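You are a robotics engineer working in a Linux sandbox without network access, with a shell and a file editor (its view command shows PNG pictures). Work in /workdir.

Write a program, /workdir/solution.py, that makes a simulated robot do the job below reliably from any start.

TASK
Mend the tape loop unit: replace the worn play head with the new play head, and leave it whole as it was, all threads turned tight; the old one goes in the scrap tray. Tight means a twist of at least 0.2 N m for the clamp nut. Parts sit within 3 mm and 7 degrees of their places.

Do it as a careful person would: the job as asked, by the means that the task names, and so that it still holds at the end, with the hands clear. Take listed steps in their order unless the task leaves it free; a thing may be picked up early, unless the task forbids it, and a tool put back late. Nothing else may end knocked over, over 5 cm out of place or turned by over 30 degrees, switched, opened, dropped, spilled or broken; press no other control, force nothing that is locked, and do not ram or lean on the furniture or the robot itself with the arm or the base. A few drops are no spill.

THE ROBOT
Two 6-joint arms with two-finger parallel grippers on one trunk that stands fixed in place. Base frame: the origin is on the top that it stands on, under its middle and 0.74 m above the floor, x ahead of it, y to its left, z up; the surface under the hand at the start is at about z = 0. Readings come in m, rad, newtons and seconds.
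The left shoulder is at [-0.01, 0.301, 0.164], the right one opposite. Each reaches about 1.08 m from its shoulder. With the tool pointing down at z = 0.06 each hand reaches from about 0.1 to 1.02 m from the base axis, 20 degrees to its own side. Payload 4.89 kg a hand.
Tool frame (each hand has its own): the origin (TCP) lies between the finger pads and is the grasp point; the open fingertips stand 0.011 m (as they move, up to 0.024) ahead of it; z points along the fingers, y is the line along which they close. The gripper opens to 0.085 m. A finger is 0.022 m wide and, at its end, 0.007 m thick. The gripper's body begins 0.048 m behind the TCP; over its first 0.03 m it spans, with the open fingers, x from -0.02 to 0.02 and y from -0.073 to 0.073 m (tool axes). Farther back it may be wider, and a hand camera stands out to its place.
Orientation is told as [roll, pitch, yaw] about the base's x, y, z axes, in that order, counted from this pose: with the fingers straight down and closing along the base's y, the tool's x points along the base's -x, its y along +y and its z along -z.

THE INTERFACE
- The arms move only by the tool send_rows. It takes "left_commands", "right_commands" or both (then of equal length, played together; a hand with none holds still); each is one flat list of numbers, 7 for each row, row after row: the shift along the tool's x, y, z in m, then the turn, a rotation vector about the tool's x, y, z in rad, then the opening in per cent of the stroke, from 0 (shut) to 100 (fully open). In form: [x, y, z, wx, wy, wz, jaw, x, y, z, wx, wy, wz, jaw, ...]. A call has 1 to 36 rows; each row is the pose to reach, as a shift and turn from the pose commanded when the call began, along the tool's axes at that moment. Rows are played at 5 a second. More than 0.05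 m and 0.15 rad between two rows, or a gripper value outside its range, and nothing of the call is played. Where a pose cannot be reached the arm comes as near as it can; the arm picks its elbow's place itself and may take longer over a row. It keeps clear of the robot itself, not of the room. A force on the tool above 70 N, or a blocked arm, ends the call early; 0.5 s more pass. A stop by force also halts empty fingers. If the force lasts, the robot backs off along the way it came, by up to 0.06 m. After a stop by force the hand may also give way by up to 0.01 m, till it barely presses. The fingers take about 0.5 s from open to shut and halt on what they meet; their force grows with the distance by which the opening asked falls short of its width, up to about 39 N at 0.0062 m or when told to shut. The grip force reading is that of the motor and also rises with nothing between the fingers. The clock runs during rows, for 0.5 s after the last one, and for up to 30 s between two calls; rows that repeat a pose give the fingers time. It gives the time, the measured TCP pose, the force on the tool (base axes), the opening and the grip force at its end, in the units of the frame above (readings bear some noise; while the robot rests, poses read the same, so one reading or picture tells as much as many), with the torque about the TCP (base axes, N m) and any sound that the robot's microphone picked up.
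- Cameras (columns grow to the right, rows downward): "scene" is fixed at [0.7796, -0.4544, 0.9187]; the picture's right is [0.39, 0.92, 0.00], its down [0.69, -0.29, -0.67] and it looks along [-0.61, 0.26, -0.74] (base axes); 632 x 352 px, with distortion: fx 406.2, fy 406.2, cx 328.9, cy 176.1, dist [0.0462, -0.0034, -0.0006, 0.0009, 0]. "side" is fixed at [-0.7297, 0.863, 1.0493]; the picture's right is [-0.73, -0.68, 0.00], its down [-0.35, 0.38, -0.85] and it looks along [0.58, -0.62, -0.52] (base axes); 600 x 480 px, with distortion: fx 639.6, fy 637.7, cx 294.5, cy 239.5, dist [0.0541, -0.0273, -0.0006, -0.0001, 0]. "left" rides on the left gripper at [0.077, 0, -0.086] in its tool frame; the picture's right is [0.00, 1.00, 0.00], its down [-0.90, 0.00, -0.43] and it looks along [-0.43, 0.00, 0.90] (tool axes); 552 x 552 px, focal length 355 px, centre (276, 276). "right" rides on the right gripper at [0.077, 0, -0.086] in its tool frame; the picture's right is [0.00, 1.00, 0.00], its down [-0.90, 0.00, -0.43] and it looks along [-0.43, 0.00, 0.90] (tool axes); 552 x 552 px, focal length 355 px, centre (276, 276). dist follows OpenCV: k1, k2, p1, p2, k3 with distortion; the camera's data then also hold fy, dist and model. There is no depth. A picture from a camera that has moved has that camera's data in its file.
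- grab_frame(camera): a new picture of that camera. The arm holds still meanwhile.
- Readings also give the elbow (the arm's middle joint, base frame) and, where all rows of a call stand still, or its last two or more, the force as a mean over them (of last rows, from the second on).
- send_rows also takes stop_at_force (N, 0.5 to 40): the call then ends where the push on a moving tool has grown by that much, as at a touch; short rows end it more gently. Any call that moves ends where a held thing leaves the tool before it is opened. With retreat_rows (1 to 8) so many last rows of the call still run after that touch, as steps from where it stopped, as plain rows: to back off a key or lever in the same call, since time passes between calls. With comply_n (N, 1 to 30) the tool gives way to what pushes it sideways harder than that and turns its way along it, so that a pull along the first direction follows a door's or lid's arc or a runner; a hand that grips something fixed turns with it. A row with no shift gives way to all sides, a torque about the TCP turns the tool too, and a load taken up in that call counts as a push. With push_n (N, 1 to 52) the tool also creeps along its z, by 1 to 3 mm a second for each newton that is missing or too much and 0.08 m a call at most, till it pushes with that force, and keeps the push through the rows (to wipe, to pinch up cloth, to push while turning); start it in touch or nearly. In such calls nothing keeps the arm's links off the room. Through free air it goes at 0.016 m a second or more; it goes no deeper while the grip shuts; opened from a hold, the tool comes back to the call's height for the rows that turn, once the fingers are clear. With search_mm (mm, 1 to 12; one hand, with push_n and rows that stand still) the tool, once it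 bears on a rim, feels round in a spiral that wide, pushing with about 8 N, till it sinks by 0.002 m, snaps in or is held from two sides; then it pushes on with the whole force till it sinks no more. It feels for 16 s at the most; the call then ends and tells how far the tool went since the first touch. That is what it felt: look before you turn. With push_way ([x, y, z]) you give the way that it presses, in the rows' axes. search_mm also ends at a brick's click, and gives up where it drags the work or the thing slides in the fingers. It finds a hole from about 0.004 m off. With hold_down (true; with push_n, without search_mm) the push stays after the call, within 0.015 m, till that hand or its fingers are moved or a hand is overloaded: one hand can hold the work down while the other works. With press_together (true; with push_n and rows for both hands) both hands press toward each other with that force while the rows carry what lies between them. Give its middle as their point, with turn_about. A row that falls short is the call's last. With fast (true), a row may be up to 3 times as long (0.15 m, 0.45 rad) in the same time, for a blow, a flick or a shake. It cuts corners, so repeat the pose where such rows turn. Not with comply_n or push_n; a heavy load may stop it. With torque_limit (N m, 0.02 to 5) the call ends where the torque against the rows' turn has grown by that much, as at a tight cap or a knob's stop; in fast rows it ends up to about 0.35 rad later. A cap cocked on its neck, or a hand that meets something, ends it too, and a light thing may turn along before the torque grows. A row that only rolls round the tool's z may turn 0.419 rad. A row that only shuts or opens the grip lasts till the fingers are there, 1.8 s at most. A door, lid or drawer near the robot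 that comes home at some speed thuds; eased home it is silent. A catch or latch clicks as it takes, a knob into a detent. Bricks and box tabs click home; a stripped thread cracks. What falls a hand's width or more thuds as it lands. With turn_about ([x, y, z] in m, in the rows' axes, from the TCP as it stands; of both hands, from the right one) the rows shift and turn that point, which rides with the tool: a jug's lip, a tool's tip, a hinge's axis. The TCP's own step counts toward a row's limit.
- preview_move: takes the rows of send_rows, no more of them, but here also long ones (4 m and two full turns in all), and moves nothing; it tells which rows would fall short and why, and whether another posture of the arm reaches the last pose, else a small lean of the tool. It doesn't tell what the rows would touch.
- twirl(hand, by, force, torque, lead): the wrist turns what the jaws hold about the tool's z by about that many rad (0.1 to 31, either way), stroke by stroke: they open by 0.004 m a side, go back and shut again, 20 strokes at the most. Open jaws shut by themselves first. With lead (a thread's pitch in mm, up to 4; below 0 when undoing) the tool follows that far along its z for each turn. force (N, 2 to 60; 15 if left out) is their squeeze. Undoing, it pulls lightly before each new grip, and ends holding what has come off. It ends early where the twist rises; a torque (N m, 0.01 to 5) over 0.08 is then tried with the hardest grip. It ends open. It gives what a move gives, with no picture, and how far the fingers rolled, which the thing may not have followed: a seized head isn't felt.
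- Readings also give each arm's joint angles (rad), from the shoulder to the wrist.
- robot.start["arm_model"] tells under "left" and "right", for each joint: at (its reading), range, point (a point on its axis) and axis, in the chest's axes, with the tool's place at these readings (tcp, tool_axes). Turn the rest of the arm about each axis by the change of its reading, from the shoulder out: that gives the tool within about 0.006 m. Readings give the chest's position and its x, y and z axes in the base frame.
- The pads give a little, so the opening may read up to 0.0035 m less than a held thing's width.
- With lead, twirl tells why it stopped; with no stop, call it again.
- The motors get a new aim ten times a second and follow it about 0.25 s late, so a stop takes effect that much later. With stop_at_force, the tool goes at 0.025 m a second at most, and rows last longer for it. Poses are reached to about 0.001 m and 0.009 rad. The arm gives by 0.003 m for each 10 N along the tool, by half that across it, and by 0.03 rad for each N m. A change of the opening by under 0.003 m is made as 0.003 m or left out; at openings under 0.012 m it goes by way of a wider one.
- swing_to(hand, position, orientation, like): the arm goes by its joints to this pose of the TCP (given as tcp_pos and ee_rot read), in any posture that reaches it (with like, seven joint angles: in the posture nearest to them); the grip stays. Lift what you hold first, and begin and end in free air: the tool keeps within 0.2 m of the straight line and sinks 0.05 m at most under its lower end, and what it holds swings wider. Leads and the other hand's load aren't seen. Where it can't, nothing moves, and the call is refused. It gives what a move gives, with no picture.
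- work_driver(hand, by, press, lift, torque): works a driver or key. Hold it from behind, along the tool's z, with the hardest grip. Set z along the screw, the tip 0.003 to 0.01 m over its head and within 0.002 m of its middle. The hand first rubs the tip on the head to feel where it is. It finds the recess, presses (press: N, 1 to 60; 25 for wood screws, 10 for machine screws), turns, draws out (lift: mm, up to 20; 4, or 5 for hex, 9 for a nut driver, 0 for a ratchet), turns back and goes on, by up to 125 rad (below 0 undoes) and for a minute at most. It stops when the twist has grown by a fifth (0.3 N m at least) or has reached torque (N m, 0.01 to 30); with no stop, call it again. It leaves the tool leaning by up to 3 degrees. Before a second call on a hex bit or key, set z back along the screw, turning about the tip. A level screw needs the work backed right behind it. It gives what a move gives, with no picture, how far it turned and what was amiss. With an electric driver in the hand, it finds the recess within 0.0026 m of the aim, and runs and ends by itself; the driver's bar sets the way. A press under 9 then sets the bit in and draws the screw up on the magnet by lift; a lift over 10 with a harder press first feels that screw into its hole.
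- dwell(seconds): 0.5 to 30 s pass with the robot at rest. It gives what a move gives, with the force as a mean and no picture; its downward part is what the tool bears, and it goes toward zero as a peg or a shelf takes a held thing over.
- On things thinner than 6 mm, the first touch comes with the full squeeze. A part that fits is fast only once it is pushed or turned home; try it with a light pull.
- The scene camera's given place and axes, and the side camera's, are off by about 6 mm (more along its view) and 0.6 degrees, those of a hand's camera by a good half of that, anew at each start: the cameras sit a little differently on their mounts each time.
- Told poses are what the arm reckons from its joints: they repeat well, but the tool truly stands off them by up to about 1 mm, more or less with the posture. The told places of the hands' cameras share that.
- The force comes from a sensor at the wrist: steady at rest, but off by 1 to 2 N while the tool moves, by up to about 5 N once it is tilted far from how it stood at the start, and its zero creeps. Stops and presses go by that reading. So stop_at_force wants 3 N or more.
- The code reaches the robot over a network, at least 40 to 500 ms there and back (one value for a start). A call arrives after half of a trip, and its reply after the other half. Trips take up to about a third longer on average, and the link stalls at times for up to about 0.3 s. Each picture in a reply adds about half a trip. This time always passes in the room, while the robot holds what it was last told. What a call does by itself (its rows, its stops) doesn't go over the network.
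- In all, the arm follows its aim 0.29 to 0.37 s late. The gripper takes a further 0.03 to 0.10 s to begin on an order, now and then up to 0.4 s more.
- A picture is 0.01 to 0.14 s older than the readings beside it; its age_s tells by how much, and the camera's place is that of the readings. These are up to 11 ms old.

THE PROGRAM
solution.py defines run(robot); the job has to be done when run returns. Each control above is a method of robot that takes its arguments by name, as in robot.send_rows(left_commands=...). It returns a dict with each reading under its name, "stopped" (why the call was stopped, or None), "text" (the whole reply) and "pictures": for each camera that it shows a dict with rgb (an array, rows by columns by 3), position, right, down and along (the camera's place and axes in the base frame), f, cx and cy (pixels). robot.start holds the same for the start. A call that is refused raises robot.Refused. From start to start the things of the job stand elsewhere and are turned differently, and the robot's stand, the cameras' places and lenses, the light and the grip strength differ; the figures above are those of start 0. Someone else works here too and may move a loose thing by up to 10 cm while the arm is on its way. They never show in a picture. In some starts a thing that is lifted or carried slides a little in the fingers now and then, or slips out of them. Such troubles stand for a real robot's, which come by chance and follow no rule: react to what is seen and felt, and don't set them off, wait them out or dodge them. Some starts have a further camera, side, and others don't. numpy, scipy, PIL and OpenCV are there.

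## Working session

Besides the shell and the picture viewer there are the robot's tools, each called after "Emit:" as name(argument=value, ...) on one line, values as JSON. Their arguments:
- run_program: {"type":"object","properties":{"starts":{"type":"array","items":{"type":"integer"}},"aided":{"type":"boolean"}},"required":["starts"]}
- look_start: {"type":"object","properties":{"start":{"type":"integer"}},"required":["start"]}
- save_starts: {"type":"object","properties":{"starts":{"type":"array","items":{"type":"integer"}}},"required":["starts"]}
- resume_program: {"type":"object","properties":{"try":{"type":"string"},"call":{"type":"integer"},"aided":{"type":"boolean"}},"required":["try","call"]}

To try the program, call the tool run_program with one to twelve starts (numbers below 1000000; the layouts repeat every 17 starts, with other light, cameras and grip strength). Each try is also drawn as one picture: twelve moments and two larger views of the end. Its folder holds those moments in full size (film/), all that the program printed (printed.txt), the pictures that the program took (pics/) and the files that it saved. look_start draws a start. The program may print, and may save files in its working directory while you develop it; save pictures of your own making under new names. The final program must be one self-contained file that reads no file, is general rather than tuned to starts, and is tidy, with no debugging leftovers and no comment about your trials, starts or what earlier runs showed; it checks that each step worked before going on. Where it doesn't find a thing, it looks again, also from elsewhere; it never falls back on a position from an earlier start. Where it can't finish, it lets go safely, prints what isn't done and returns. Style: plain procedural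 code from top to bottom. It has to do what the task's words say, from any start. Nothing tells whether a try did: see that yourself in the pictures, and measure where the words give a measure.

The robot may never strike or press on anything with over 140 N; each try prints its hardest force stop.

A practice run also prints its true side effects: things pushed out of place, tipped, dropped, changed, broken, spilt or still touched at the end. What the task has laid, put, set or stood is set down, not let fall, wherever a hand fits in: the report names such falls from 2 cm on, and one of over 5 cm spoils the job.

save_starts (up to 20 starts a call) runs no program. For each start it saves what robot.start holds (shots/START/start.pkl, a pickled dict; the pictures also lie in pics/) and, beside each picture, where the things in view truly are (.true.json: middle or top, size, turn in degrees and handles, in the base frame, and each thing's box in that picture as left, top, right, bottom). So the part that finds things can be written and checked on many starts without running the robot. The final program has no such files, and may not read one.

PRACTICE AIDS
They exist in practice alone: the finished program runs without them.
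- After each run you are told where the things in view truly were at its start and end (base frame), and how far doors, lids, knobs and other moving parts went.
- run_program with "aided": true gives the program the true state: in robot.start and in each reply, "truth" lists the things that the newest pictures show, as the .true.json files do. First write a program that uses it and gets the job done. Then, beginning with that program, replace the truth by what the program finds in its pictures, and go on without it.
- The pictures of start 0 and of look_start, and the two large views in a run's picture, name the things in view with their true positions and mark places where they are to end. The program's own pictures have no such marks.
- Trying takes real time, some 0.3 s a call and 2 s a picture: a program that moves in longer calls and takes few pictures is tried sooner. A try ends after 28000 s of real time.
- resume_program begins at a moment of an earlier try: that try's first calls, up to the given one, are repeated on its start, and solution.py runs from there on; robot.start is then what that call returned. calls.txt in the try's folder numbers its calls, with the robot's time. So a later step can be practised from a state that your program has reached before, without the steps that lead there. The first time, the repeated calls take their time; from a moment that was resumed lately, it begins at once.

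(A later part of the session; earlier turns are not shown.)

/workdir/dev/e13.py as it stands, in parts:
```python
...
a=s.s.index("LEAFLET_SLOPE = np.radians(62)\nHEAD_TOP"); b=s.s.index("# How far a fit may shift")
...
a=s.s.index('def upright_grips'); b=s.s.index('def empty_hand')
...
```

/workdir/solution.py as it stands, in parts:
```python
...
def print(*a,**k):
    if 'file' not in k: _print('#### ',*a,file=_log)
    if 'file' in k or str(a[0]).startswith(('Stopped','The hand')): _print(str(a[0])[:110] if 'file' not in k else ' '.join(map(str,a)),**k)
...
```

```bash
cd /workdir && sed -n 875,1300p dev/sol.py
```

```text
SURVEY = np.array([[0.55, 0.35, 0.42, 0, 0.3], [0.36, 0.33, 0.42, 0, 0.2],
                   [0.3, 0.0, 0.42, 0, 0.15], [0.27, -0.22, 0.36, 0, 0.15]])
SECOND_SURVEY = np.array([[0.33, -0.25, 0.42, -0.6, 0.05], [0.36, 0.05, 0.42, -0.8, 0.05],
                          [0.42, 0.3, 0.42, 0.5, 0.1], [0.42, 0.5, 0.42, 0.6, 0.35]])
WORKPLACE = np.array([0.35, 0.08, 0])


def park_right_arm():
    use('right')
    start = here()
    move(np.r_[start[:2], 0.5, 0, 0], np.array([0.3, -0.25, 0.6, 0.3, 0]),
         np.array([0, -0.235, 0.6, 1.2, 0]), step=0.045)
    use('left')


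def survey(stations):
    """Pictures of the whole table, taken from above all that stands on it."""
    views = []
    if not state['held']:
        state['opening'] = STROKE
    for station in stations:
        start = here()
        rows = line([np.r_[start[:2], max(start[2], station[2]), start[3:]], station], 0.045)
        if reachable(rows):
            play(rows)
            settle()
            views.append(look())
        elif travel(station):
            views.append(look())
    return views


def look_at(target, distance, turns=(0.0,)):
    """Pictures of a point from the arm's side of it, at these turns from the arm's line."""
    bearing = np.arctan2(*(target[:2] - ARM_FOOT)[::-1])
    views = []
    for turn in turns:
        for lean in (0.2, 0.5, 0.8):
            station = view_from(target, distance, max(bearing, -0.6) + turn, lean)
            if travel(hover(station, 0.0)):
                views.append(look())
                break
    return views


def look_round_unit():
    """Close pictures of the unit from its four sides."""
    unit, views = where('unit'), []
    for turn, along in ((PI, 0.03), (PI / 2, 0), (0, -0.03), (-PI / 2, 0)):
        station = view_from(apply(unit, np.array([along, 0, 0.085])), 0.25, yaw_of(unit) + turn, 0.1)
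        if travel(station):
            views.append(look())
    return views


def keep_for_comparing(views):
    return [dict(view, places=places()) for view in views]


def record_unit():
    state['near pictures'] = keep_for_comparing(look_round_unit())
    state['far pictures'] = keep_for_comparing(survey(SURVEY[::-1]))
    state['upset'] = False


def compare(name):
    """Find a part by what has changed since the pictures that were kept; tell whether that is sure."""
    views, votes, last = [], [], frame(middle_of(name, where(name)))
    for old in state['near pictures'] + state['far pictures']:
        if travel(old['hand']):
            views.append(look())
            votes.append(changes(views[-1], old, name))
    if not views:
        return False
    pose, quality = fit_outline(name, views, votes, last[:3, 3] + [0, 0, 0.015], 0.2)
    if quality < 0.6:
        far_pose, far_quality = fit_outline(name, views, votes, WORKPLACE + [0, 0, 0.18], 0.5)
        if far_quality > 1:
            pose, quality = far_pose, far_quality
    home = SEATS[name] @ frame([0, 0, THREAD * ('nut' in name)])
    middle, seat = middle_of(name, pose), where('unit') @ home
    if quality > 1:
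        at_home = np.linalg.norm((middle - middle_of(name, seat)) * [1, 1, 0.5]) < 0.006
    else:
        # Little has changed, so it may have fallen back to where it was.
        former = state['near pictures'][0]['places'].get(name, seat)
        if (gap(former, seat) > 0.02 and gap(former, last) < 0.1
                and note(name, look_at(former[:3, 3], 0.22, (0, 0.9)), former[:3, 3], 0.02, least=0.6)):
            return True
        away, edges = gap(seat, last), with_kind(EDGES[kind_of(name)], EITHER)
        at_home = (away < 0.03 and quality < 0.4) or (away < 0.06 and fit(views, edges, seat, LOOSE)[1] > 0.4)
    if at_home:
        state['seated'][name], state['shapes'][name] = home, kind_of(name)
        del state['things'][name]
        state['strayed'].discard(name)
        return True
    if quality < 0.4:
        return False
    if 'nut' in name:
        pose = pose @ frame(yaw=-np.arctan2(pose[2, 0], pose[2, 1]))
    state['things'][name], state['shapes'][name] = pose, 'tilted'
    close = look_at(middle, 0.22, (0, 0.9, -0.9))
    return note(name, close, middle, 0.015 + 0.35 * half_of(name)[0], least=0.52) or quality > 1


def hunt(name):
    """Find a thing that isn't where it was thought to be: near by first, then everywhere."""
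    before = state['things'].get(name, frame(WORKPLACE))
    last = before[:3, 3] * [1, 1, 0]
    found = False
    if name == 'unit':
        found = note(name, look_round_unit(), last, 0.13)
    elif name in state['things']:
        if shape_of(name) != 'tilted' and before[2, 3] < 0.07:
            found = note(name, look_at(last, 0.25, (0, 0.7)), last, 0.13, least=0.55)
        found = (found or (name in SEATS and compare(name))
                 or note(name, look_at(last, 0.3, (-0.6, 0.3)), last, 0.2))
    found = found or any(note(name, survey(stations), WORKPLACE, 0.5) for stations in (SURVEY, SECOND_SURVEY))
    if not found and state['things'].get(name, before) is before:
        raise Trouble(f'the {name} is nowhere to be seen')
    state['lost'].discard(name)
    if name == 'unit' and gap(where(name), before) > 0.03:
        hunt(name)


def calibrate(views):
    """Fit the unit, with its cover on, and the camera's mount to each other."""
    edges = np.vstack([EDGES['unit'], placed(EDGES['cover'], SEATS['cover'])])
    slack = np.array([0.01, 0.01, 0.0005, 0.001, 0.001, 0.05])
    mount_slack = np.array([0.003, 0.003, 0.005, 0.006, 0.006, 0.006])
    state['mount'] = np.eye(4)
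    unit, quality = fit(views, edges, where('unit'), slack, (12, 8, 5, 3, 2, 2), mount_slack)
    state['things']['unit'] = frame([*unit[:2, 3], 0], yaw_of(unit))
    return quality > 0.55


def take_stock():
    """Find the things on the table."""
    views = []
    for stations in (SURVEY, SECOND_SURVEY):
        views += survey(stations)
        if (note('unit', views, WORKPLACE, 0.45, least=0.15) and calibrate(views)
                and note('leaflet', views, WORKPLACE, 0.45, least=0.35)):
            break
    else:
        raise Mishap('the unit or its leaflet is not to be seen')
    close = look_round_unit()
    if len(close) < 2 or not calibrate(close):
        raise Mishap('the unit was not where it had been')
    map_table(views)
    note('tray', views, WORKPLACE, 0.5)
    if note('pad', views, WORKPLACE, 0.5):
        state['stood'] = where('pad')[:3, 3]
        if not note('new head', views, state['stood'], 0.15):
            state['things']['new head'] = where('pad')
    if 'tray' not in state['things']:
        hunt('tray')
    hunt('new head')
    state['near pictures'], state['far pictures'] = keep_for_comparing(close), keep_for_comparing(views)


def confirm(name):
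    """Measure a thing anew from where the hand is; tell whether it is still in its place."""
    known = where(name)
    if shape_of(name) not in EDGES:
        return True
    radius = 0.008 if known[2, 3] > 0.05 else 0.11
    if note(name, [look()], known[:3, 3], radius, known, least=0.45) and gap(known, where(name)) < 0.015:
        return True
    state['lost'].add(name)
    return False


def check_load():
    """Over the unit, see that it is still in its place or, if the cover hides it, how far that has slid down."""
    name, offset = state['held']
    view = look()
    if name == 'cover':
        view['free'][5:-5, 5:-5] = 1
        offsets = [frame([0, 0, slide]) @ offset for slide in np.arange(0, 0.04, 0.001)]
        scores = [fit([view], with_kind(EDGES[name], EITHER), measured() @ slid, FIXED, (2,))[1] for slid in offsets]
        state['held'] = name, offsets[np.argmax(scores - 0.005 * np.arange(len(scores)))]
    elif fit([view], EDGES['unit'], where('unit'), FIXED, (2, 2))[1] < 0.3:
        state['lost'].add('unit')
        raise Mishap('the unit was not where it had been')


# ---------------------------------------------------------------- taking and laying down

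def upright_grips(name):
    """Grips from straight above, as poses of the hand in the part's frame, the handiest first."""
    if shape_of(name) != kind_of(name):
        return []
    turns = np.arange(8) * PI / 4 if 'nut' in name else (0, PI)
    grips = [hand_pose([0, 0, GRIP[kind_of(name)], turn, 0]) for turn in turns]
    return sorted(grips, key=lambda grip: abs(wrap(yaw_of(where(name) @ grip) + 0.7)))


def hand_with_tips_at(place, yaw, lean):
    return np.r_[place + 0.024 * (np.sin(lean) * heading(yaw) + [0, 0, np.cos(lean)]), yaw, lean]


def ways_to_rest(name, grip):
    """How a part in this grip can be set down, as cost and pose, the best first.

    Taken at a slant and set down at the opposite slant, a part makes a quarter turn; the cost is
    the count of those that it would still need. A part whose pose is vague had best lie flat.
    """
    half, ways = half_of(name), []
    for roll, pitch in ((0, 0), (PI / 2, 0), (-PI / 2, 0), (0, PI / 2), (0, -PI / 2), (PI, 0)):
        pose = tipped(name, roll, pitch)
        lean = hand_of(pose @ grip)[4]
        if abs((pose @ grip)[2, 1]) < 0.75 and -0.85 < lean < 1.0:
            turns = 0 if roll == pitch == 0 else 2 if roll == PI or (roll and half[0] > 0.036) else 1
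            cost = 100 * middle_of(name, pose)[2] if shape_of(name) == 'tilted' else turns
            ways.append((cost + 0.01 * abs(lean), pose))
    return sorted(ways, key=lambda way: way[0])


def grip_axes(name, slant=0.75):
    """The axes of a part along which the fingers could close as it lies."""
    return np.flatnonzero((half_of(name) < 0.036) & (np.abs(where(name)[2, :3]) < slant))


def on_edge(name):
    """Whether the bar or the shield stands on its long edge on the table, which no grip can mend."""
    pose = where(name)
    return name in ('bar', 'shield') and abs(pose[2, 1]) > 0.9 and middle_of(name, pose)[2] < 0.02


def awkward_grips(name):
    """Grips that only serve to move a part or turn it over, the most useful first."""
    pose, half = where(name), half_of(name)
    tall, grips = np.abs(pose[2, :3]) @ half, []
    for axis in grip_axes(name, 0.5 if name == 'cover' else 0.75):
        across = np.arctan2(-pose[0, axis], pose[1, axis])
        long = np.abs(heading(across) @ pose[:3, :3]) @ half
        # Slanted fingertips must overlap the part, and clear the table after its quarter turn too.
        inset = max(-0.007 if tall < 0.0075 else -0.003, 0.005 - long, (long - 0.02) * (long < 0.04))
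        shifts = np.array([0, 0.5, -0.5, 0.85, -0.85]) * long if long > 0.04 else (0, 0.007, -0.007)
        skews = (0, 0.35, -0.35, 0.6, -0.6) if half.max() < 0.02 else (0,)
        needed = 0.015 if tall > 0.02 else 0.012 if 'nut' in name and axis < 2 and tall > 0.012 else 0.004
        for shift, skew, lean, turn in product(shifts, skews, LEANS, (0, PI)):
            if shift and long < 0.04 and abs(lean) > 0.5:
                continue
            yaw = across + turn + skew
            tips = middle_of(name, pose) + 1.3 * inset * np.sin(lean) * heading(yaw)
            top = top_of(name, tips[None] + shift * heading(across) * (long > 0.04), 0.003)[0]
            tips += shift * heading(across + skew)
            tips[2] = top - (tall if tall > 0.04 and abs(lean) > 0.6 else 0.02)
            hand = hand_with_tips_at(tips, yaw, lean)
            opening = opening_for(name, between(pose, hand_pose(hand)))
            lift = max(0.0, 0.002 - headroom([hand], opening, 0.004, name)[0])
            overlap = top - tips[2] - lift + 0.011 * abs(np.sin(lean))
            grip = between(pose, hand_pose(hand + lift * UP))
            ways = ways_to_rest(name, grip)
            if ways and overlap > needed:
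                cost = round(ways[0][0]) + 0.3 * (abs(skew) + abs(pose[2, axis])) + 0.1 * bool(shift) + abs(shift)
                grips.append((cost + 0.01 * LEANS.index(lean) + 0.5 * max(0.0, 1 - overlap / 0.009), grip))
    return [grip for _, grip in sorted(grips, key=lambda entry: entry[0])]


def width_in(name, grip):
    widths = 2 * np.abs(grip[:3, 1]) * half_of(name)
    return np.hypot(*widths[:2]) + widths[2] if 'nut' in name else widths.sum()


def opening_for(name, grip):
    spare = 0.03 if name == 'cover' else 0.008 if 'head' in name and name in state['seated'] else 0.016
    return min(width_in(name, grip) + spare, STROKE)


def tried_before(goal):
    """Whether the hand has been at about this pose since it last got hold of something."""
    steps = [to_twist(between(hand_pose(tried), hand_pose(goal))) for tried in state['tried']]
    return any(np.linalg.norm(step[:3]) < 0.012 and np.linalg.norm(step[3:]) < 0.25 for step in steps)


def go_over(name, grips):
    """Bring the open hand over the first of these grips that has room and is in reach."""
    for grip in grips:
        goal = hand_of(where(name) @ grip)
        if name in state['seated'] or (headroom([goal], opening_for(name, grip), 0.004, name)[0] > -0.001
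                                       and not tried_before(goal)):
            over = hover(goal, 0.05)
            if travel(over, [goal - over]):
                return grip
    return None


def spots_along(name):
    """The middle of a part and, if it is long, points toward its ends."""
    pose, half = where(name), half_of(name)[0]
    shares = (0, 0.55, -0.55, 0.85, -0.85) if half > 0.036 else (0,)
    return [middle_of(name, pose) + share * half * pose[:3, 0] for share in shares]


def roomy_shifts(name):
    """Shifts that would bring a part to where a grip has room, the best first."""
    pose = where(name)
    body = apply(pose, body_of(name))
    foot, spots = max(0.0, body[:, 2].min()), spots_along(name)
    yaws = [np.arctan2(-pose[0, axis], pose[1, axis]) + turn for axis in grip_axes(name) for turn in (0, PI)]
    grips = np.array([hand_with_tips_at(np.r_[spot[:2], foot + 0.003], yaw, 0) for spot in spots for yaw in yaws])
    opening = opening_for(name, between(pose, hand_pose(grips[0])))

    def cost(shift):
        swept, length = body + np.linspace(0.1, 1, 16)[:, None, None] * shift[:3], np.linalg.norm(shift)
        blocked = np.max(np.mean(roof(swept, -0.002, [name]) > foot + 0.005, 1))
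        cramped = [headroom(grips + shift, opening, margin, name).max() < 0 for margin in (0.005, 0.012, 0.025)]
        floor = np.mean(on_wood(swept[-1]) if foot < 0.008 else roof(swept[-1], 0, [name]) > foot - 0.012)
        falls = foot > 0.05 and floor < 0.7
        inward = max(0.0, 0.3 - np.linalg.norm(spots[0][:2] + shift[:2] - ARM_FOOT))
        lengthwise = abs(shift[:3] @ pose[:3, 0]) / length * on_edge(name)
        return (20 * blocked + np.dot(cramped, [4, 2, 1]) - 4 * floor + 5 * falls + 30 * inward
                + 8 * (length + lengthwise))

    ways = yaw_of(where('unit')) + np.arange(16) * PI / 8
    distances = (0.03, 0.06, 0.08, 0.1, 0.12, 0.16, 0.24)
    return sorted([np.r_[distance * heading(way), 0, 0] for distance in distances for way in ways], key=cost)[:8]


def shove(name, shift):
    """Set the shut fingers down behind a part and push it along; tell whether there was room for that."""
    body, way = apply(where(name), body_of(name)), np.arctan2(shift[1], shift[0])
    back = body.mean(0) * [1, 1, 0] + (np.min((body - body.mean(0)) @ heading(way)) - 0.016) * heading(way)
    stroke, goals = shift + np.r_[0.008 * heading(way), 0, 0], []
    for side, turn in product((0, 0.002, -0.002, 0.004, -0.004), (way + PI / 2, way - PI / 2)):
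        goal = hand_with_tips_at(back + side * heading(turn), turn, 0)
        goals.append(goal + (0.002 - headroom(np.linspace(goal, goal + stroke, 20), 0, 0.002, name).min()) * UP)
    for goal in sorted(goals, key=lambda goal: round(goal[2], 3)):
        over = hover(goal, 0.04)
        if (goal[2] - 0.024 < body[:, 2].max() - 0.005 and not tried_before(goal)
                and travel(over, [goal - over, goal - over + stroke])):
            state['tried'].append(goal)
            set_opening(0.0)
            if not move(here() + goal - over, step=0.004, stop_at_force=4):
                move(here() + stroke, step=0.005, stop_at_force=10)
            move(here() - 0.004 * stroke / np.linalg.norm(stroke))
            return True
    return False


def drag(name, shift):
    """Press the shut fingers on a part and drag it along; tell whether there was room for that."""
    tops = [np.r_[spot[:2], top_of(name, spot[None], 0.003)[0]] for spot in spots_along(name)]
    ways, yaws = yaw_of(where('unit')) + np.arange(4) * PI / 2, yaw_of(where(name)) + np.arange(12) * PI / 6
    sides = [np.zeros(3)] + [side * heading(way) for side in (0.007, 0.014) for way in ways]
    goals = np.array([hand_with_tips_at(top + side + [0, 0, 0.011 * np.sin(lean)], yaw, lean)
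                      for side, lean, yaw, top in product(sides, (0, 0.35, 0.6), yaws, tops)])
    for goal in goals[headroom(goals, 0, 0.004, name) > -0.002]:
        if tried_before(goal) or headroom(line([goal + shift], 0.01, start=goal), 0, 0.004, name).min() < -0.002:
            continue
        over = hover(goal, 0.04)
        sink = goal - over - 0.02 * UP
        if travel(over, [sink, sink + shift]):
            state['tried'].append(goal)
            set_opening(0.0)
            if move(here() + sink, step=0.003, stop_at_force=4):
                play([here()] * 3 + line([here() + shift], 0.008), push_n=5, push_way=(-measured()[2, :3]).tolist(),
                     stop_at_force=15)
            return True
    return False


def slide_clear(name):
    """Slide a part to where a grip has room; tell whether that could be tried."""
    pose = where(name)
    for slide, shift in product([shove, drag] if pose[2, 3] > 0.05 else [drag], roomy_shifts(name)):
        if slide(name, shift):
            rise()
            state['things'][name] = frame(shift[:3]) @ pose
            state['lost'].add(name)
            state['wedged'].discard(name)
            return True
    return False


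def gap_height(name):
    """How far up the dark gap in a standing head's round face reaches, or None if it can't be seen."""
    pose, heights = where(name), np.arange(0.024, 0.014, -0.0001)
    for turn, lean in product((0, 0.5, -0.5), (-0.25, 0)):
        if travel(hover(view_from(middle_of(name, pose), 0.17, yaw_of(pose) + turn, lean), 0.0)):
            view = look()
            if note(name, [view], pose[:3, 3], 0.005, pose):
                face = apply(where(name), lattice([-0.0108], np.arange(-0.004, 0.004, 0.0004), heights))
                light = sample(view['tone'], project(view, face))[:, 0].reshape(-1, len(heights))
                dark = max((light[:-6] + light[6:]) / 2 - light[3:-3], key=np.sum)
                return heights[np.argmax(dark > 0.5 * dark.max())]
    return None


def lies_upside_down(name, grip):
    """From over a part that has strayed, find out whether it has landed the wrong way up."""
    if name == 'new head':
        height = gap_height(name)
        return height is not None and height < 0.0183
    if kind_of(name) not in ('nut', 'shield'):
        return False
    goal, opening = hand_of(where(name) @ grip, here()[3]), opening_for(name, grip)
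    state['opening'] = 0.0 if name == 'shield' else opening
    line_up(goal)
    if name == 'shield':
        # The shut fingers sink into its open side.
        wrong = not move(goal + 0.0025 * UP, step=0.003, stop_at_force=3)
    else:
        # The fingertips pass round its narrow boss, whereas they halt at its rim or ride up over it.
        move(goal + 0.008 * UP, step=0.005, stop_at_force=6)
        before, state['opening'] = reading('force')[2], 0.018
        play([here()], stop_at_force=20)
        wrong = reading('grip_width') < 0.02 and reading('force')[2] < before + 3
        set_opening(opening)
    rise()
    return wrong


def approach(name):
    """Bring the hand over an upright grip on a part; if there is none, move or turn the part first."""
    unseen = frame([9, 9, 0])
    for _ in range(16):
        for missing in ('unit', 'tray', name):
            if missing in state['lost']:
                hunt(missing)
        landmark = 'unit' if name in state['seated'] else name
        grip = go_over(name, upright_grips(name))
        upright = grip is not None
```

```bash
cd /workdir && sed -n 1300,1713p dev/sol.py
```

```text
        upright = grip is not None
        if not upright and landmark == name:
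            if (on_edge(name) or name in state['wedged']) and slide_clear(name):
                continue
            grip = go_over(name, awkward_grips(name))
            if grip is None and slide_clear(name):
                continue
        known = where(landmark)
        if grip is None:
            break
        if gap(known, unseen) > 0.004 and not confirm(landmark):
            unseen = known
        elif upright and landmark in state['strayed']:
            if lies_upside_down(name, grip):
                state['things'][name], state['shapes'][name] = where(name) @ tipped(name, PI), None
            else:
                state['strayed'].discard(name)
        elif upright or name == 'worn head':
            return grip
        else:
            take(name, grip)
            lay_down()
    raise Trouble(f'the hand cannot get at the {name}')


def grasp(name, grip, opening):
    """From over a part, come down and shut the fingers on it."""
    pose, half = where(name), half_of(name)
    goal, vague = hand_of(pose @ grip, here()[3]), shape_of(name) == 'tilted'
    doubtful = 'unit' if name in state['seated'] else name
    state['opening'] = opening
    state['tried'].append(goal)
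    line_up(goal)
    if move(goal, step=0.005, stop_at_force=6) and measured()[2, 3] > goal[2] + (0.012 if vague else 0.003):
        state['lost'].add(doubtful)
        raise Mishap(f'the fingers met something on their way to the {name}')
    set_opening(0.0)
    width = reading('grip_width')
    axis = np.argmax(np.abs(grip[:3, 1]) - 120 * vague * np.abs(2 * half - width))
    leeway = 0.003 if shape_of(name) == kind_of(name) else 0.006
    fitting = 2 * half[axis] - leeway < width < width_in(name, grip) + leeway
    if width < 0.005 or not (vague or fitting):
        set_opening(opening)
        state['lost'].add(doubtful)
        raise Mishap(f'the fingers did not close on the {name}')
    state['tried'] = []
    # The fingers square the part to themselves and centre it between them.
    across = grip[axis, :3] * np.copysign(1, grip[axis, 1])
    turn = np.cross(across, [0, 1, 0]) / np.sinc(np.arccos(min(1.0, across[1])) / PI)
    offset = to_pose(np.r_[apply(np.linalg.inv(measured()), middle_of(name, pose)) * [1, 0, 1], turn])
    offset[:3, :3] = offset[:3, :3] @ grip[:3, :3].T
    state['held'] = name, offset @ frame(half * [0, 0, -1])
    state['things'].pop(name, None)
    if 'nut' in name and axis == 2 and width < 0.019:
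        state['shapes'][name] = None


def release(pose):
    """Open the fingers, note where the part is and draw back."""
    name = state['held'][0]
    state['held'] = None
    spare = 0.03 if name == 'cover' else 0.008 if pose is None else 0.014
    set_opening(min(STROKE, float(reading('grip_width')) + spare))
    if pose is not None:
        state['things'][name] = pose
    rise(0.015)


def take(name, grip, opening=None):
    """From over a part, grasp it, free it and lift it clear."""
    pose, vague = where(name), shape_of(name) == 'tilted'
    if vague:
        state['wedged'].add(name)
    grasp(name, grip, opening or opening_for(name, grip))
    if 'nut' in name and name in state['seated']:
        unscrew((state['seated'][name][2, 3] - SEATS[name][2, 3]) / PITCH)
        state['held'] = name, between(measured(), frame(measured()[:3, 3] - [0, 0, GRIP['nut']]))
    elif name != 'cover' and not vague:
        # A hard squeeze flings a small part that slips, so hold no harder than carrying needs.
        set_opening(float(reading('grip_width')) - 0.002)
    if name in state['seated']:
        move(here() + 0.012 * UP, step=0.002)
        del state['seated'][name]
    elif vague and move(here() + 0.025 * UP, step=0.003, stop_at_force=12):
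        release(pose)
        state['lost'].add(name)
        raise Mishap(f'the {name} was caught on something')
    rise(0.006)
    state['wedged'].discard(name)


def free_spots(poses, grips):
    """Where the held part may be laid on bare wood, turned like one of these poses, with room for these grips."""
    name = state['held'][0]
    spots = lattice(TABLE[0][::3], TABLE[1][::3], [0])[state['bare'][::3, ::3].ravel()]
    spots = spots[np.linalg.norm(spots[:, :2] - ARM_FOOT, axis=1) > 0.26]
    littered = ~on_wood(spots[:, None, :2] + disc(0.04, 12)).all(1)
    others = [other for other in places() if other not in ('new head', 'tray')]
    start = apply(where('unit'), np.array([-0.2, 0.1, 0]))
    choices = []
    for rank, pose in enumerate(poses):
        foot = spots[:, None] + apply(pose, body_of(name))
        good = (on_wood(foot) & (roof(foot, 0.015) == 0)).all(1)
        hand = np.vstack([apply(pose @ grip, hull(opening_for(name, grip))) for grip in grips]) + spots[good, None]
        tops = roof(hand, 0.012)
        good[good] = ((tops == 0) | (hand[..., 2] > tops + 0.012)).all(1)
        foot, tall = foot[good], min(foot[0, :, 2].max(), 0.065)
        crowded = [roof(foot, 0.025) > 0, roof(foot, 0.03 + tall / 2, others) > 0, roof(foot, 0.03 + tall, others) > 0]
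        if 'head' in name or pose[2, 2] < 0.9:
            crowded += [roof(foot, 0.06) > 0.04, roof(foot, 0.09) > 0.04]
        distances = np.linalg.norm(spots[good] - start, axis=1) - 0.2 * (name == 'cover')
        wrists = spots[good, None, :2] + [wrist_offset(hand_of(pose @ grip)) for grip in grips]
        inward = np.maximum(0, 0.32 - np.linalg.norm(wrists, axis=2).min(1))
        costs = np.abs(distances) + 2 * inward + 0.2 * (np.any(crowded, 2).sum(0) + littered[good]) + 0.005 * rank
        choices += [(cost, rank, spot) for cost, spot in zip(costs, spots[good])]
    picked = []
    for _, rank, spot in sorted(choices, key=lambda choice: choice[0]):
        if len(picked) < 25 and all(rank != other or np.linalg.norm(spot - taken) > 0.06 for other, taken in picked):
            picked.append((rank, spot))
    return [frame(spot) @ poses[rank] for rank, spot in picked]


def held_grip():
    return np.linalg.inv(state['held'][1])


def bring_over(pose, least):
    goal = hand_of(pose @ held_grip())
    over, wrist = hover(goal, least), wrist_underside(goal)
    return np.all(wrist[:, 2] > roof(wrist, 0.01) + 0.01) and travel(over, [goal - over])


def lower_onto(pose):
    """From over its place, lower the held part till it touches; tell whether it stands there."""
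    name = state['held'][0]
    goal = hand_of(pose @ held_grip(), here()[3])
    line_up(goal)
    touched = move(goal - 0.025 * UP, step=0.003, stop_at_force=4)
    leeway = 0.04 if name == 'cover' or shape_of(name) == 'tilted' else 0.014
    return touched and measured()[2, 3] < goal[2] + leeway


def round_nut(name, pose):
    """A place on the unit, with a nut turned so that the wrist is at ease."""
    return where('unit') @ pose @ frame(yaw=(PI / 2 - yaw_of(held_grip())) * ('nut' in name))


def lay_down():
    """Set the held part on a free place, as near upright as the grip allows, where it can be taken up again."""
    name, grip = state['held'][0], held_grip()
    turns_left, rest = ways_to_rest(name, grip)[0]
    upright, sure = rest[2, 2] > 0.9, shape_of(name) != 'tilted'
    yaws = np.array([0, -1, 1, -2, 2, 4, -3, 3]) * PI / 4 - yaw_of(rest @ grip)
    next_grip = hand_of(rest @ grip) * [0, 0, 0, 1, 0] + GRIP[kind_of(name)] * UP
    if not upright:
        toward = np.arctan2(rest[1, 2], rest[0, 2]) if round(turns_left) == 1 else next_grip[3]
        next_grip = hand_with_tips_at(middle_of(name, rest), toward, 0.87)
    poses = [round_nut(name, PARKING[name])] if name in PARKING and grip[2, 2] < -0.99 and sure else []
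    for on_table in (False, True):
        if on_table:
            poses = free_spots([frame(yaw=yaw) @ rest for yaw in yaws], [grip, between(rest, hand_pose(next_grip))])
        for pose in poses:
            if bring_over(pose, 0.012):
                if lower_onto(pose):
                    release(pose)
                    state['stood'] = pose[:3, 3] - pose[:3, 2]
                    if not (sure or on_edge(name)) or 'head' in name:
                        state['lost'].add(name)
                    state['shapes'][name] = kind_of(name) if upright else None
                    return
                rise()
    raise Trouble(f'there is no free place for the {name}')


def empty_hand():
    """Let go of what is held, in its seat or on a free place, and lift the hand clear."""
    if state['held'] and state['held'][0] in state['seated']:
        release(None)
    rise()
    if state['held']:
        lay_down()


def retry(step, *arguments, tries=6):
    """Do a step; after a mishap, get the hand free and empty and do it again."""
    last = None
    for _ in range(tries):
        try:
            if last:
                empty_hand()
            return step(*arguments)
        except Mishap as mishap:
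            print(f'Trying again, as {mishap}.')
            last = mishap
    raise Trouble(f'{last}, time after time')


# ---------------------------------------------------------------- the steps of the job

def turn_nut(angle, rate=0.4, **options):
    """Turn the hand about the stud, clockwise from above, and follow the thread."""
    return move(here() - angle * np.array([0, 0, PITCH / (2 * PI), 1, 0]), turn=rate, **options)


def wind_back(way, opening=0.0):
    """Open, turn the hand as far as it goes against this way of turning, and shut again."""
    room = state['reply'][TURN_ROOM][1 if way > 0 else 0] + 0.15 * way
    goal = here() - [0, 0, 0, room, 0]
    # Any lower, the fingertips would rub on the bar.
    goal[2] = max(goal[2], SEATS['left nut'][2, 3] + GRIP['nut'] + PITCH)
    state['opening'] = 0.036
    play([here()] + line([goal], 1, 0.4))
    set_opening(opening)


def unscrew(turns):
    """Undo a nut that has been undone by so many turns, till a light pull lifts it."""
    while turns < 13:
        if turns > 4.5:
            start, before = here(), reading('force')[2]
            move(start + 0.003 * UP)
            if reading('force')[2] > before - 3.5:
                return
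            move(start)
        wind_back(-1, 0.0228 if turns > 2 else 0.0)
        stroke = state['reply'][TURN_ROOM][1] + 0.15
        turn_nut(stroke)
        turns -= stroke / (2 * PI)
    raise Trouble('a nut does not come undone')


def screw_on():
    turned = 0.0
    for _ in range(15):
        wind_back(1)
        start, stroke = here()[3], state['reply'][TURN_ROOM][0] - 0.15
        rate = 0.4 if turned + stroke < 5.2 * 2 * PI else 0.15
        stopped = turn_nut(stroke, rate, torque_limit=0.12)
        turned += start - here()[3]
        if stopped and tighten():
            return
    raise Trouble('a nut does not come tight')


def tighten():
    """Turn on in small steps till the twist is well over what is asked."""
    if state['reply'][TURN_ROOM][0] < 1.5:
        wind_back(1)
    twist = 0.0
    for _ in range(12):
        turn_nut(0.1)
        twist = max(twist, reading('ft_torque')[2])
        if twist > 0.32:
            break
    return twist > 0.25


def remove(name):
    """Take a part off the unit, from its seat or from where it has fallen."""
    if name in state['seated'] or name in state['lost'] | state['strayed']:
        grip = approach(name)
        if where(name)[2, 3] > 0.02:
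            take(name, grip)
            lay_down()


def scrap_worn_head():
    name = 'worn head'
    take(name, approach(name))
    tray, rest = where('tray'), ways_to_rest(name, held_grip())[0][1]
    for quarter in sorted(np.arange(4) * PI / 2, key=lambda yaw: abs(wrap(yaw_of(tray) + yaw + 0.4))):
        place = frame([0, 0, TRAY_FLOOR], quarter - yaw_of(rest @ held_grip())) @ rest
        if bring_over(tray @ place, 0.07):
            if not confirm('tray'):
                raise Mishap('the tray was not where it had been')
            if not lower_onto(where('tray') @ place):
                raise Mishap('the worn head did not reach the floor of the tray')
            release(where('tray') @ place)
            return
    raise Trouble('the tray is out of reach')


def fit_in(name):
    """Bring a part to its seat and feel it in; it is still held afterwards."""
    take(name, approach(name))
    seat = round_nut(name, SEATS[name] @ frame([0, 0, THREAD * ('nut' in name)]))
    if not bring_over(seat, 0.015):
        raise Mishap(f'the seat of the {name} is out of reach')
    check_load()
    goal = hand_of(seat @ held_grip(), here()[3])
    line_up(goal)
    touched = move(goal - 0.007 * UP, step=0.003, stop_at_force=4)
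    if name == 'cover' or measured()[2, 3] > goal[2] + 0.0028:
        push(6, 3, search_mm=4)
    if not touched or measured()[2, 3] > goal[2] + 0.0065:
        state['lost'].add('unit')
        raise Mishap(f'the {name} did not go into its seat')
    state['seated'][name], state['snapped'] = SEATS[name], False


def press_cover():
    set_opening(0.0)
    top = apply(where('unit'), np.array([0, 0, 0.137 + 0.024]))
    move(np.r_[top[:2], here()[2:]])
    move(np.r_[top, here()[3:]] - 0.005 * UP, step=0.003, stop_at_force=4)
    for force in (25, 38, 50):
        if not state['snapped']:
            push(force, 12)
    rise()
    if not state['snapped']:
        raise Mishap('the cover did not snap home')


def refit(name):
    fit_in(name)
    if 'nut' in name:
        screw_on()
    elif name != 'cover':
        push(12, 6)
    release(None)
    set_opening(STROKE)
    if not confirm('unit'):
        hunt('unit')
    if name == 'cover':
        press_cover()


def fish(name):
    """Shut the fingers through the narrow gaps beside the heads, where the bar may have hidden a nut."""
    rests = [frame([x, 0, 0.076]) @ tipped(name, PI / 2) for x in (-0.058, 0.058)]
    for rest in 2 * sorted(rests, key=lambda rest: gap(where('unit') @ rest, where(name))):
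        grip = between(rest, hand_pose([rest[0, 3], 0, 0.111, 0, 0]))
        goal = hand_of(where('unit') @ rest @ grip)
        over = hover(goal, 0.05)
        if travel(over, [goal - over]) and confirm('unit'):
            state['things'][name], state['shapes'][name] = where('unit') @ rest, 'tilted'
            try:
                take(name, grip, 0.06)
                break
            except Mishap:
                empty_hand()
    else:
        raise Trouble(f'the hand cannot get at the {name}')


def dig_out(name):
    """Get at a part that has fallen out of reach, by taking off the others that sit over the heads."""
    above = [other for other in INNER if other in state['seated']]
    for other in above:
        retry(remove, other)
    try:
        retry(remove, name)
    except Trouble:
        if state['held'] or 'nut' not in name:
            raise
        retry(fish, name)
        retry(empty_hand)
        state['near pictures'] = keep_for_comparing(look_round_unit())
        retry(remove, name)
    if 'new head' in state['seated']:
        for other in above[::-1]:
            retry(refit, other)


def carry_out(step, *names):
    """Do a step; if its part has fallen where the others on the unit hide it, dig that out first."""
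    try:
        retry(step, *names)
    except Trouble:
        fallen = state['strayed'].intersection(names, INNER)
        if state['held'] or not any(top_of('unit', where(name)[None, :3, 3], 0.01) for name in fallen):
            raise
        dig_out(*names)
        retry(step, *names)


def let_go():
    """Set down whatever is held and lift the hand clear."""
    try:
        empty_hand()
    except (Trouble, Mishap):
        if state['held']:
            move(here() * (1 - UP), step=0.004, stop_at_force=4)
            release(None)
    travel(SURVEY[1])


def run(robot):
    state.update(robot=robot, reply=robot.start, mount=np.eye(4), wood=np.zeros(3), held=None,
                 bare=np.zeros((1, 1), bool), stood=np.zeros(3), random=np.random.default_rng(0),
                 snapped=False, upset=False, things={}, shapes={}, lost=set(), strayed=set(), wedged=set(), tried=[],
                 seated={name: seat for name, seat in SEATS.items() if name != 'new head'})
    state['near pictures'], state['far pictures'] = [], []
    steps = [('move the right arm aside', park_right_arm), ('find the things', take_stock),
             ('stand the new head up', approach, 'new head')]
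    for group in (['cover'], INNER[:3], ['shield']):
        steps += [(f'take off the {name}', remove, name) for name in group] + [('look the unit over', record_unit)]
    steps += [('put the worn head in the scrap tray', scrap_worn_head)]
    steps += [(f'fit the {name}', refit, name) for name in ('new head', 'shield', 'bar')]
    steps += [('look the unit over', record_unit)]
    steps += [(f'fit the {name}', refit, name) for name in ('right nut', 'left nut', 'cover')]
    try:
        while steps:
            carry_out(*steps[0][1:])
            steps.pop(0)
            # What has fallen may have shifted other things too.
            if state['upset']:
                retry(record_unit)
    except Exception as trouble:
        print(f'Stopped, as {trouble}. Not done: ' + '; '.join(step[0] for step in steps) + '.')
    try:
        let_go()
    except Exception as trouble:
        print(f'The hand could not be drawn back, as {trouble}.')
```

```bash
cd /workdir && python3 - <<'E'
import ast,re
src=open('dev/sol.py').read()
t=ast.parse(src)
defs=[]
for n in t.body:
    if isinstance(n,(ast.FunctionDef,ast.ClassDef)): defs.append(n.name)
    elif isinstance(n,ast.Assign):
        for x in ast.walk(n.targets[0]):
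            if isinstance(x,ast.Name): defs.append(x.id)
loads=[x.id for x in ast.walk(t) if isinstance(x,ast.Name) and isinstance(x.ctx,ast.Load)]
print('unused',[d for d in defs if d not in loads])
import builtins
for f in t.body:
    if isinstance(f,ast.FunctionDef):
        st={x.id for x in ast.walk(f) if isinstance(x,ast.Name) and isinstance(x.ctx,ast.Store)}
        args={a.arg for x in ast.walk(f) if isinstance(x,ast.arguments) for a in x.args+x.kwonlyargs+([x.vararg] if x.vararg else [])+([x.kwarg] if x.kwarg else [])}
        inner={x.name for x in ast.walk(f) if isinstance(x,ast.FunctionDef)}|{x.name for x in ast.walk(f) if isinstance(x,ast.ExceptHandler) and x.name}
        ld={x.id for x in ast.walk(f) if isinstance(x,ast.Name) and isinstance(x.ctx,ast.Load)}
        un=(st|args)-ld-{'_'}
        if un: print(f.name,'unused',un)
        und=ld-st-args-inner-set(defs)-set(dir(builtins))-{'np','cv2','Rotation','product'}
        if und: print(f.name,'undefined',und)
E
cp dev/sol.py dev/sol_050.py; cp dev/sol.py solution.py
```

```text
unused ['run']
```

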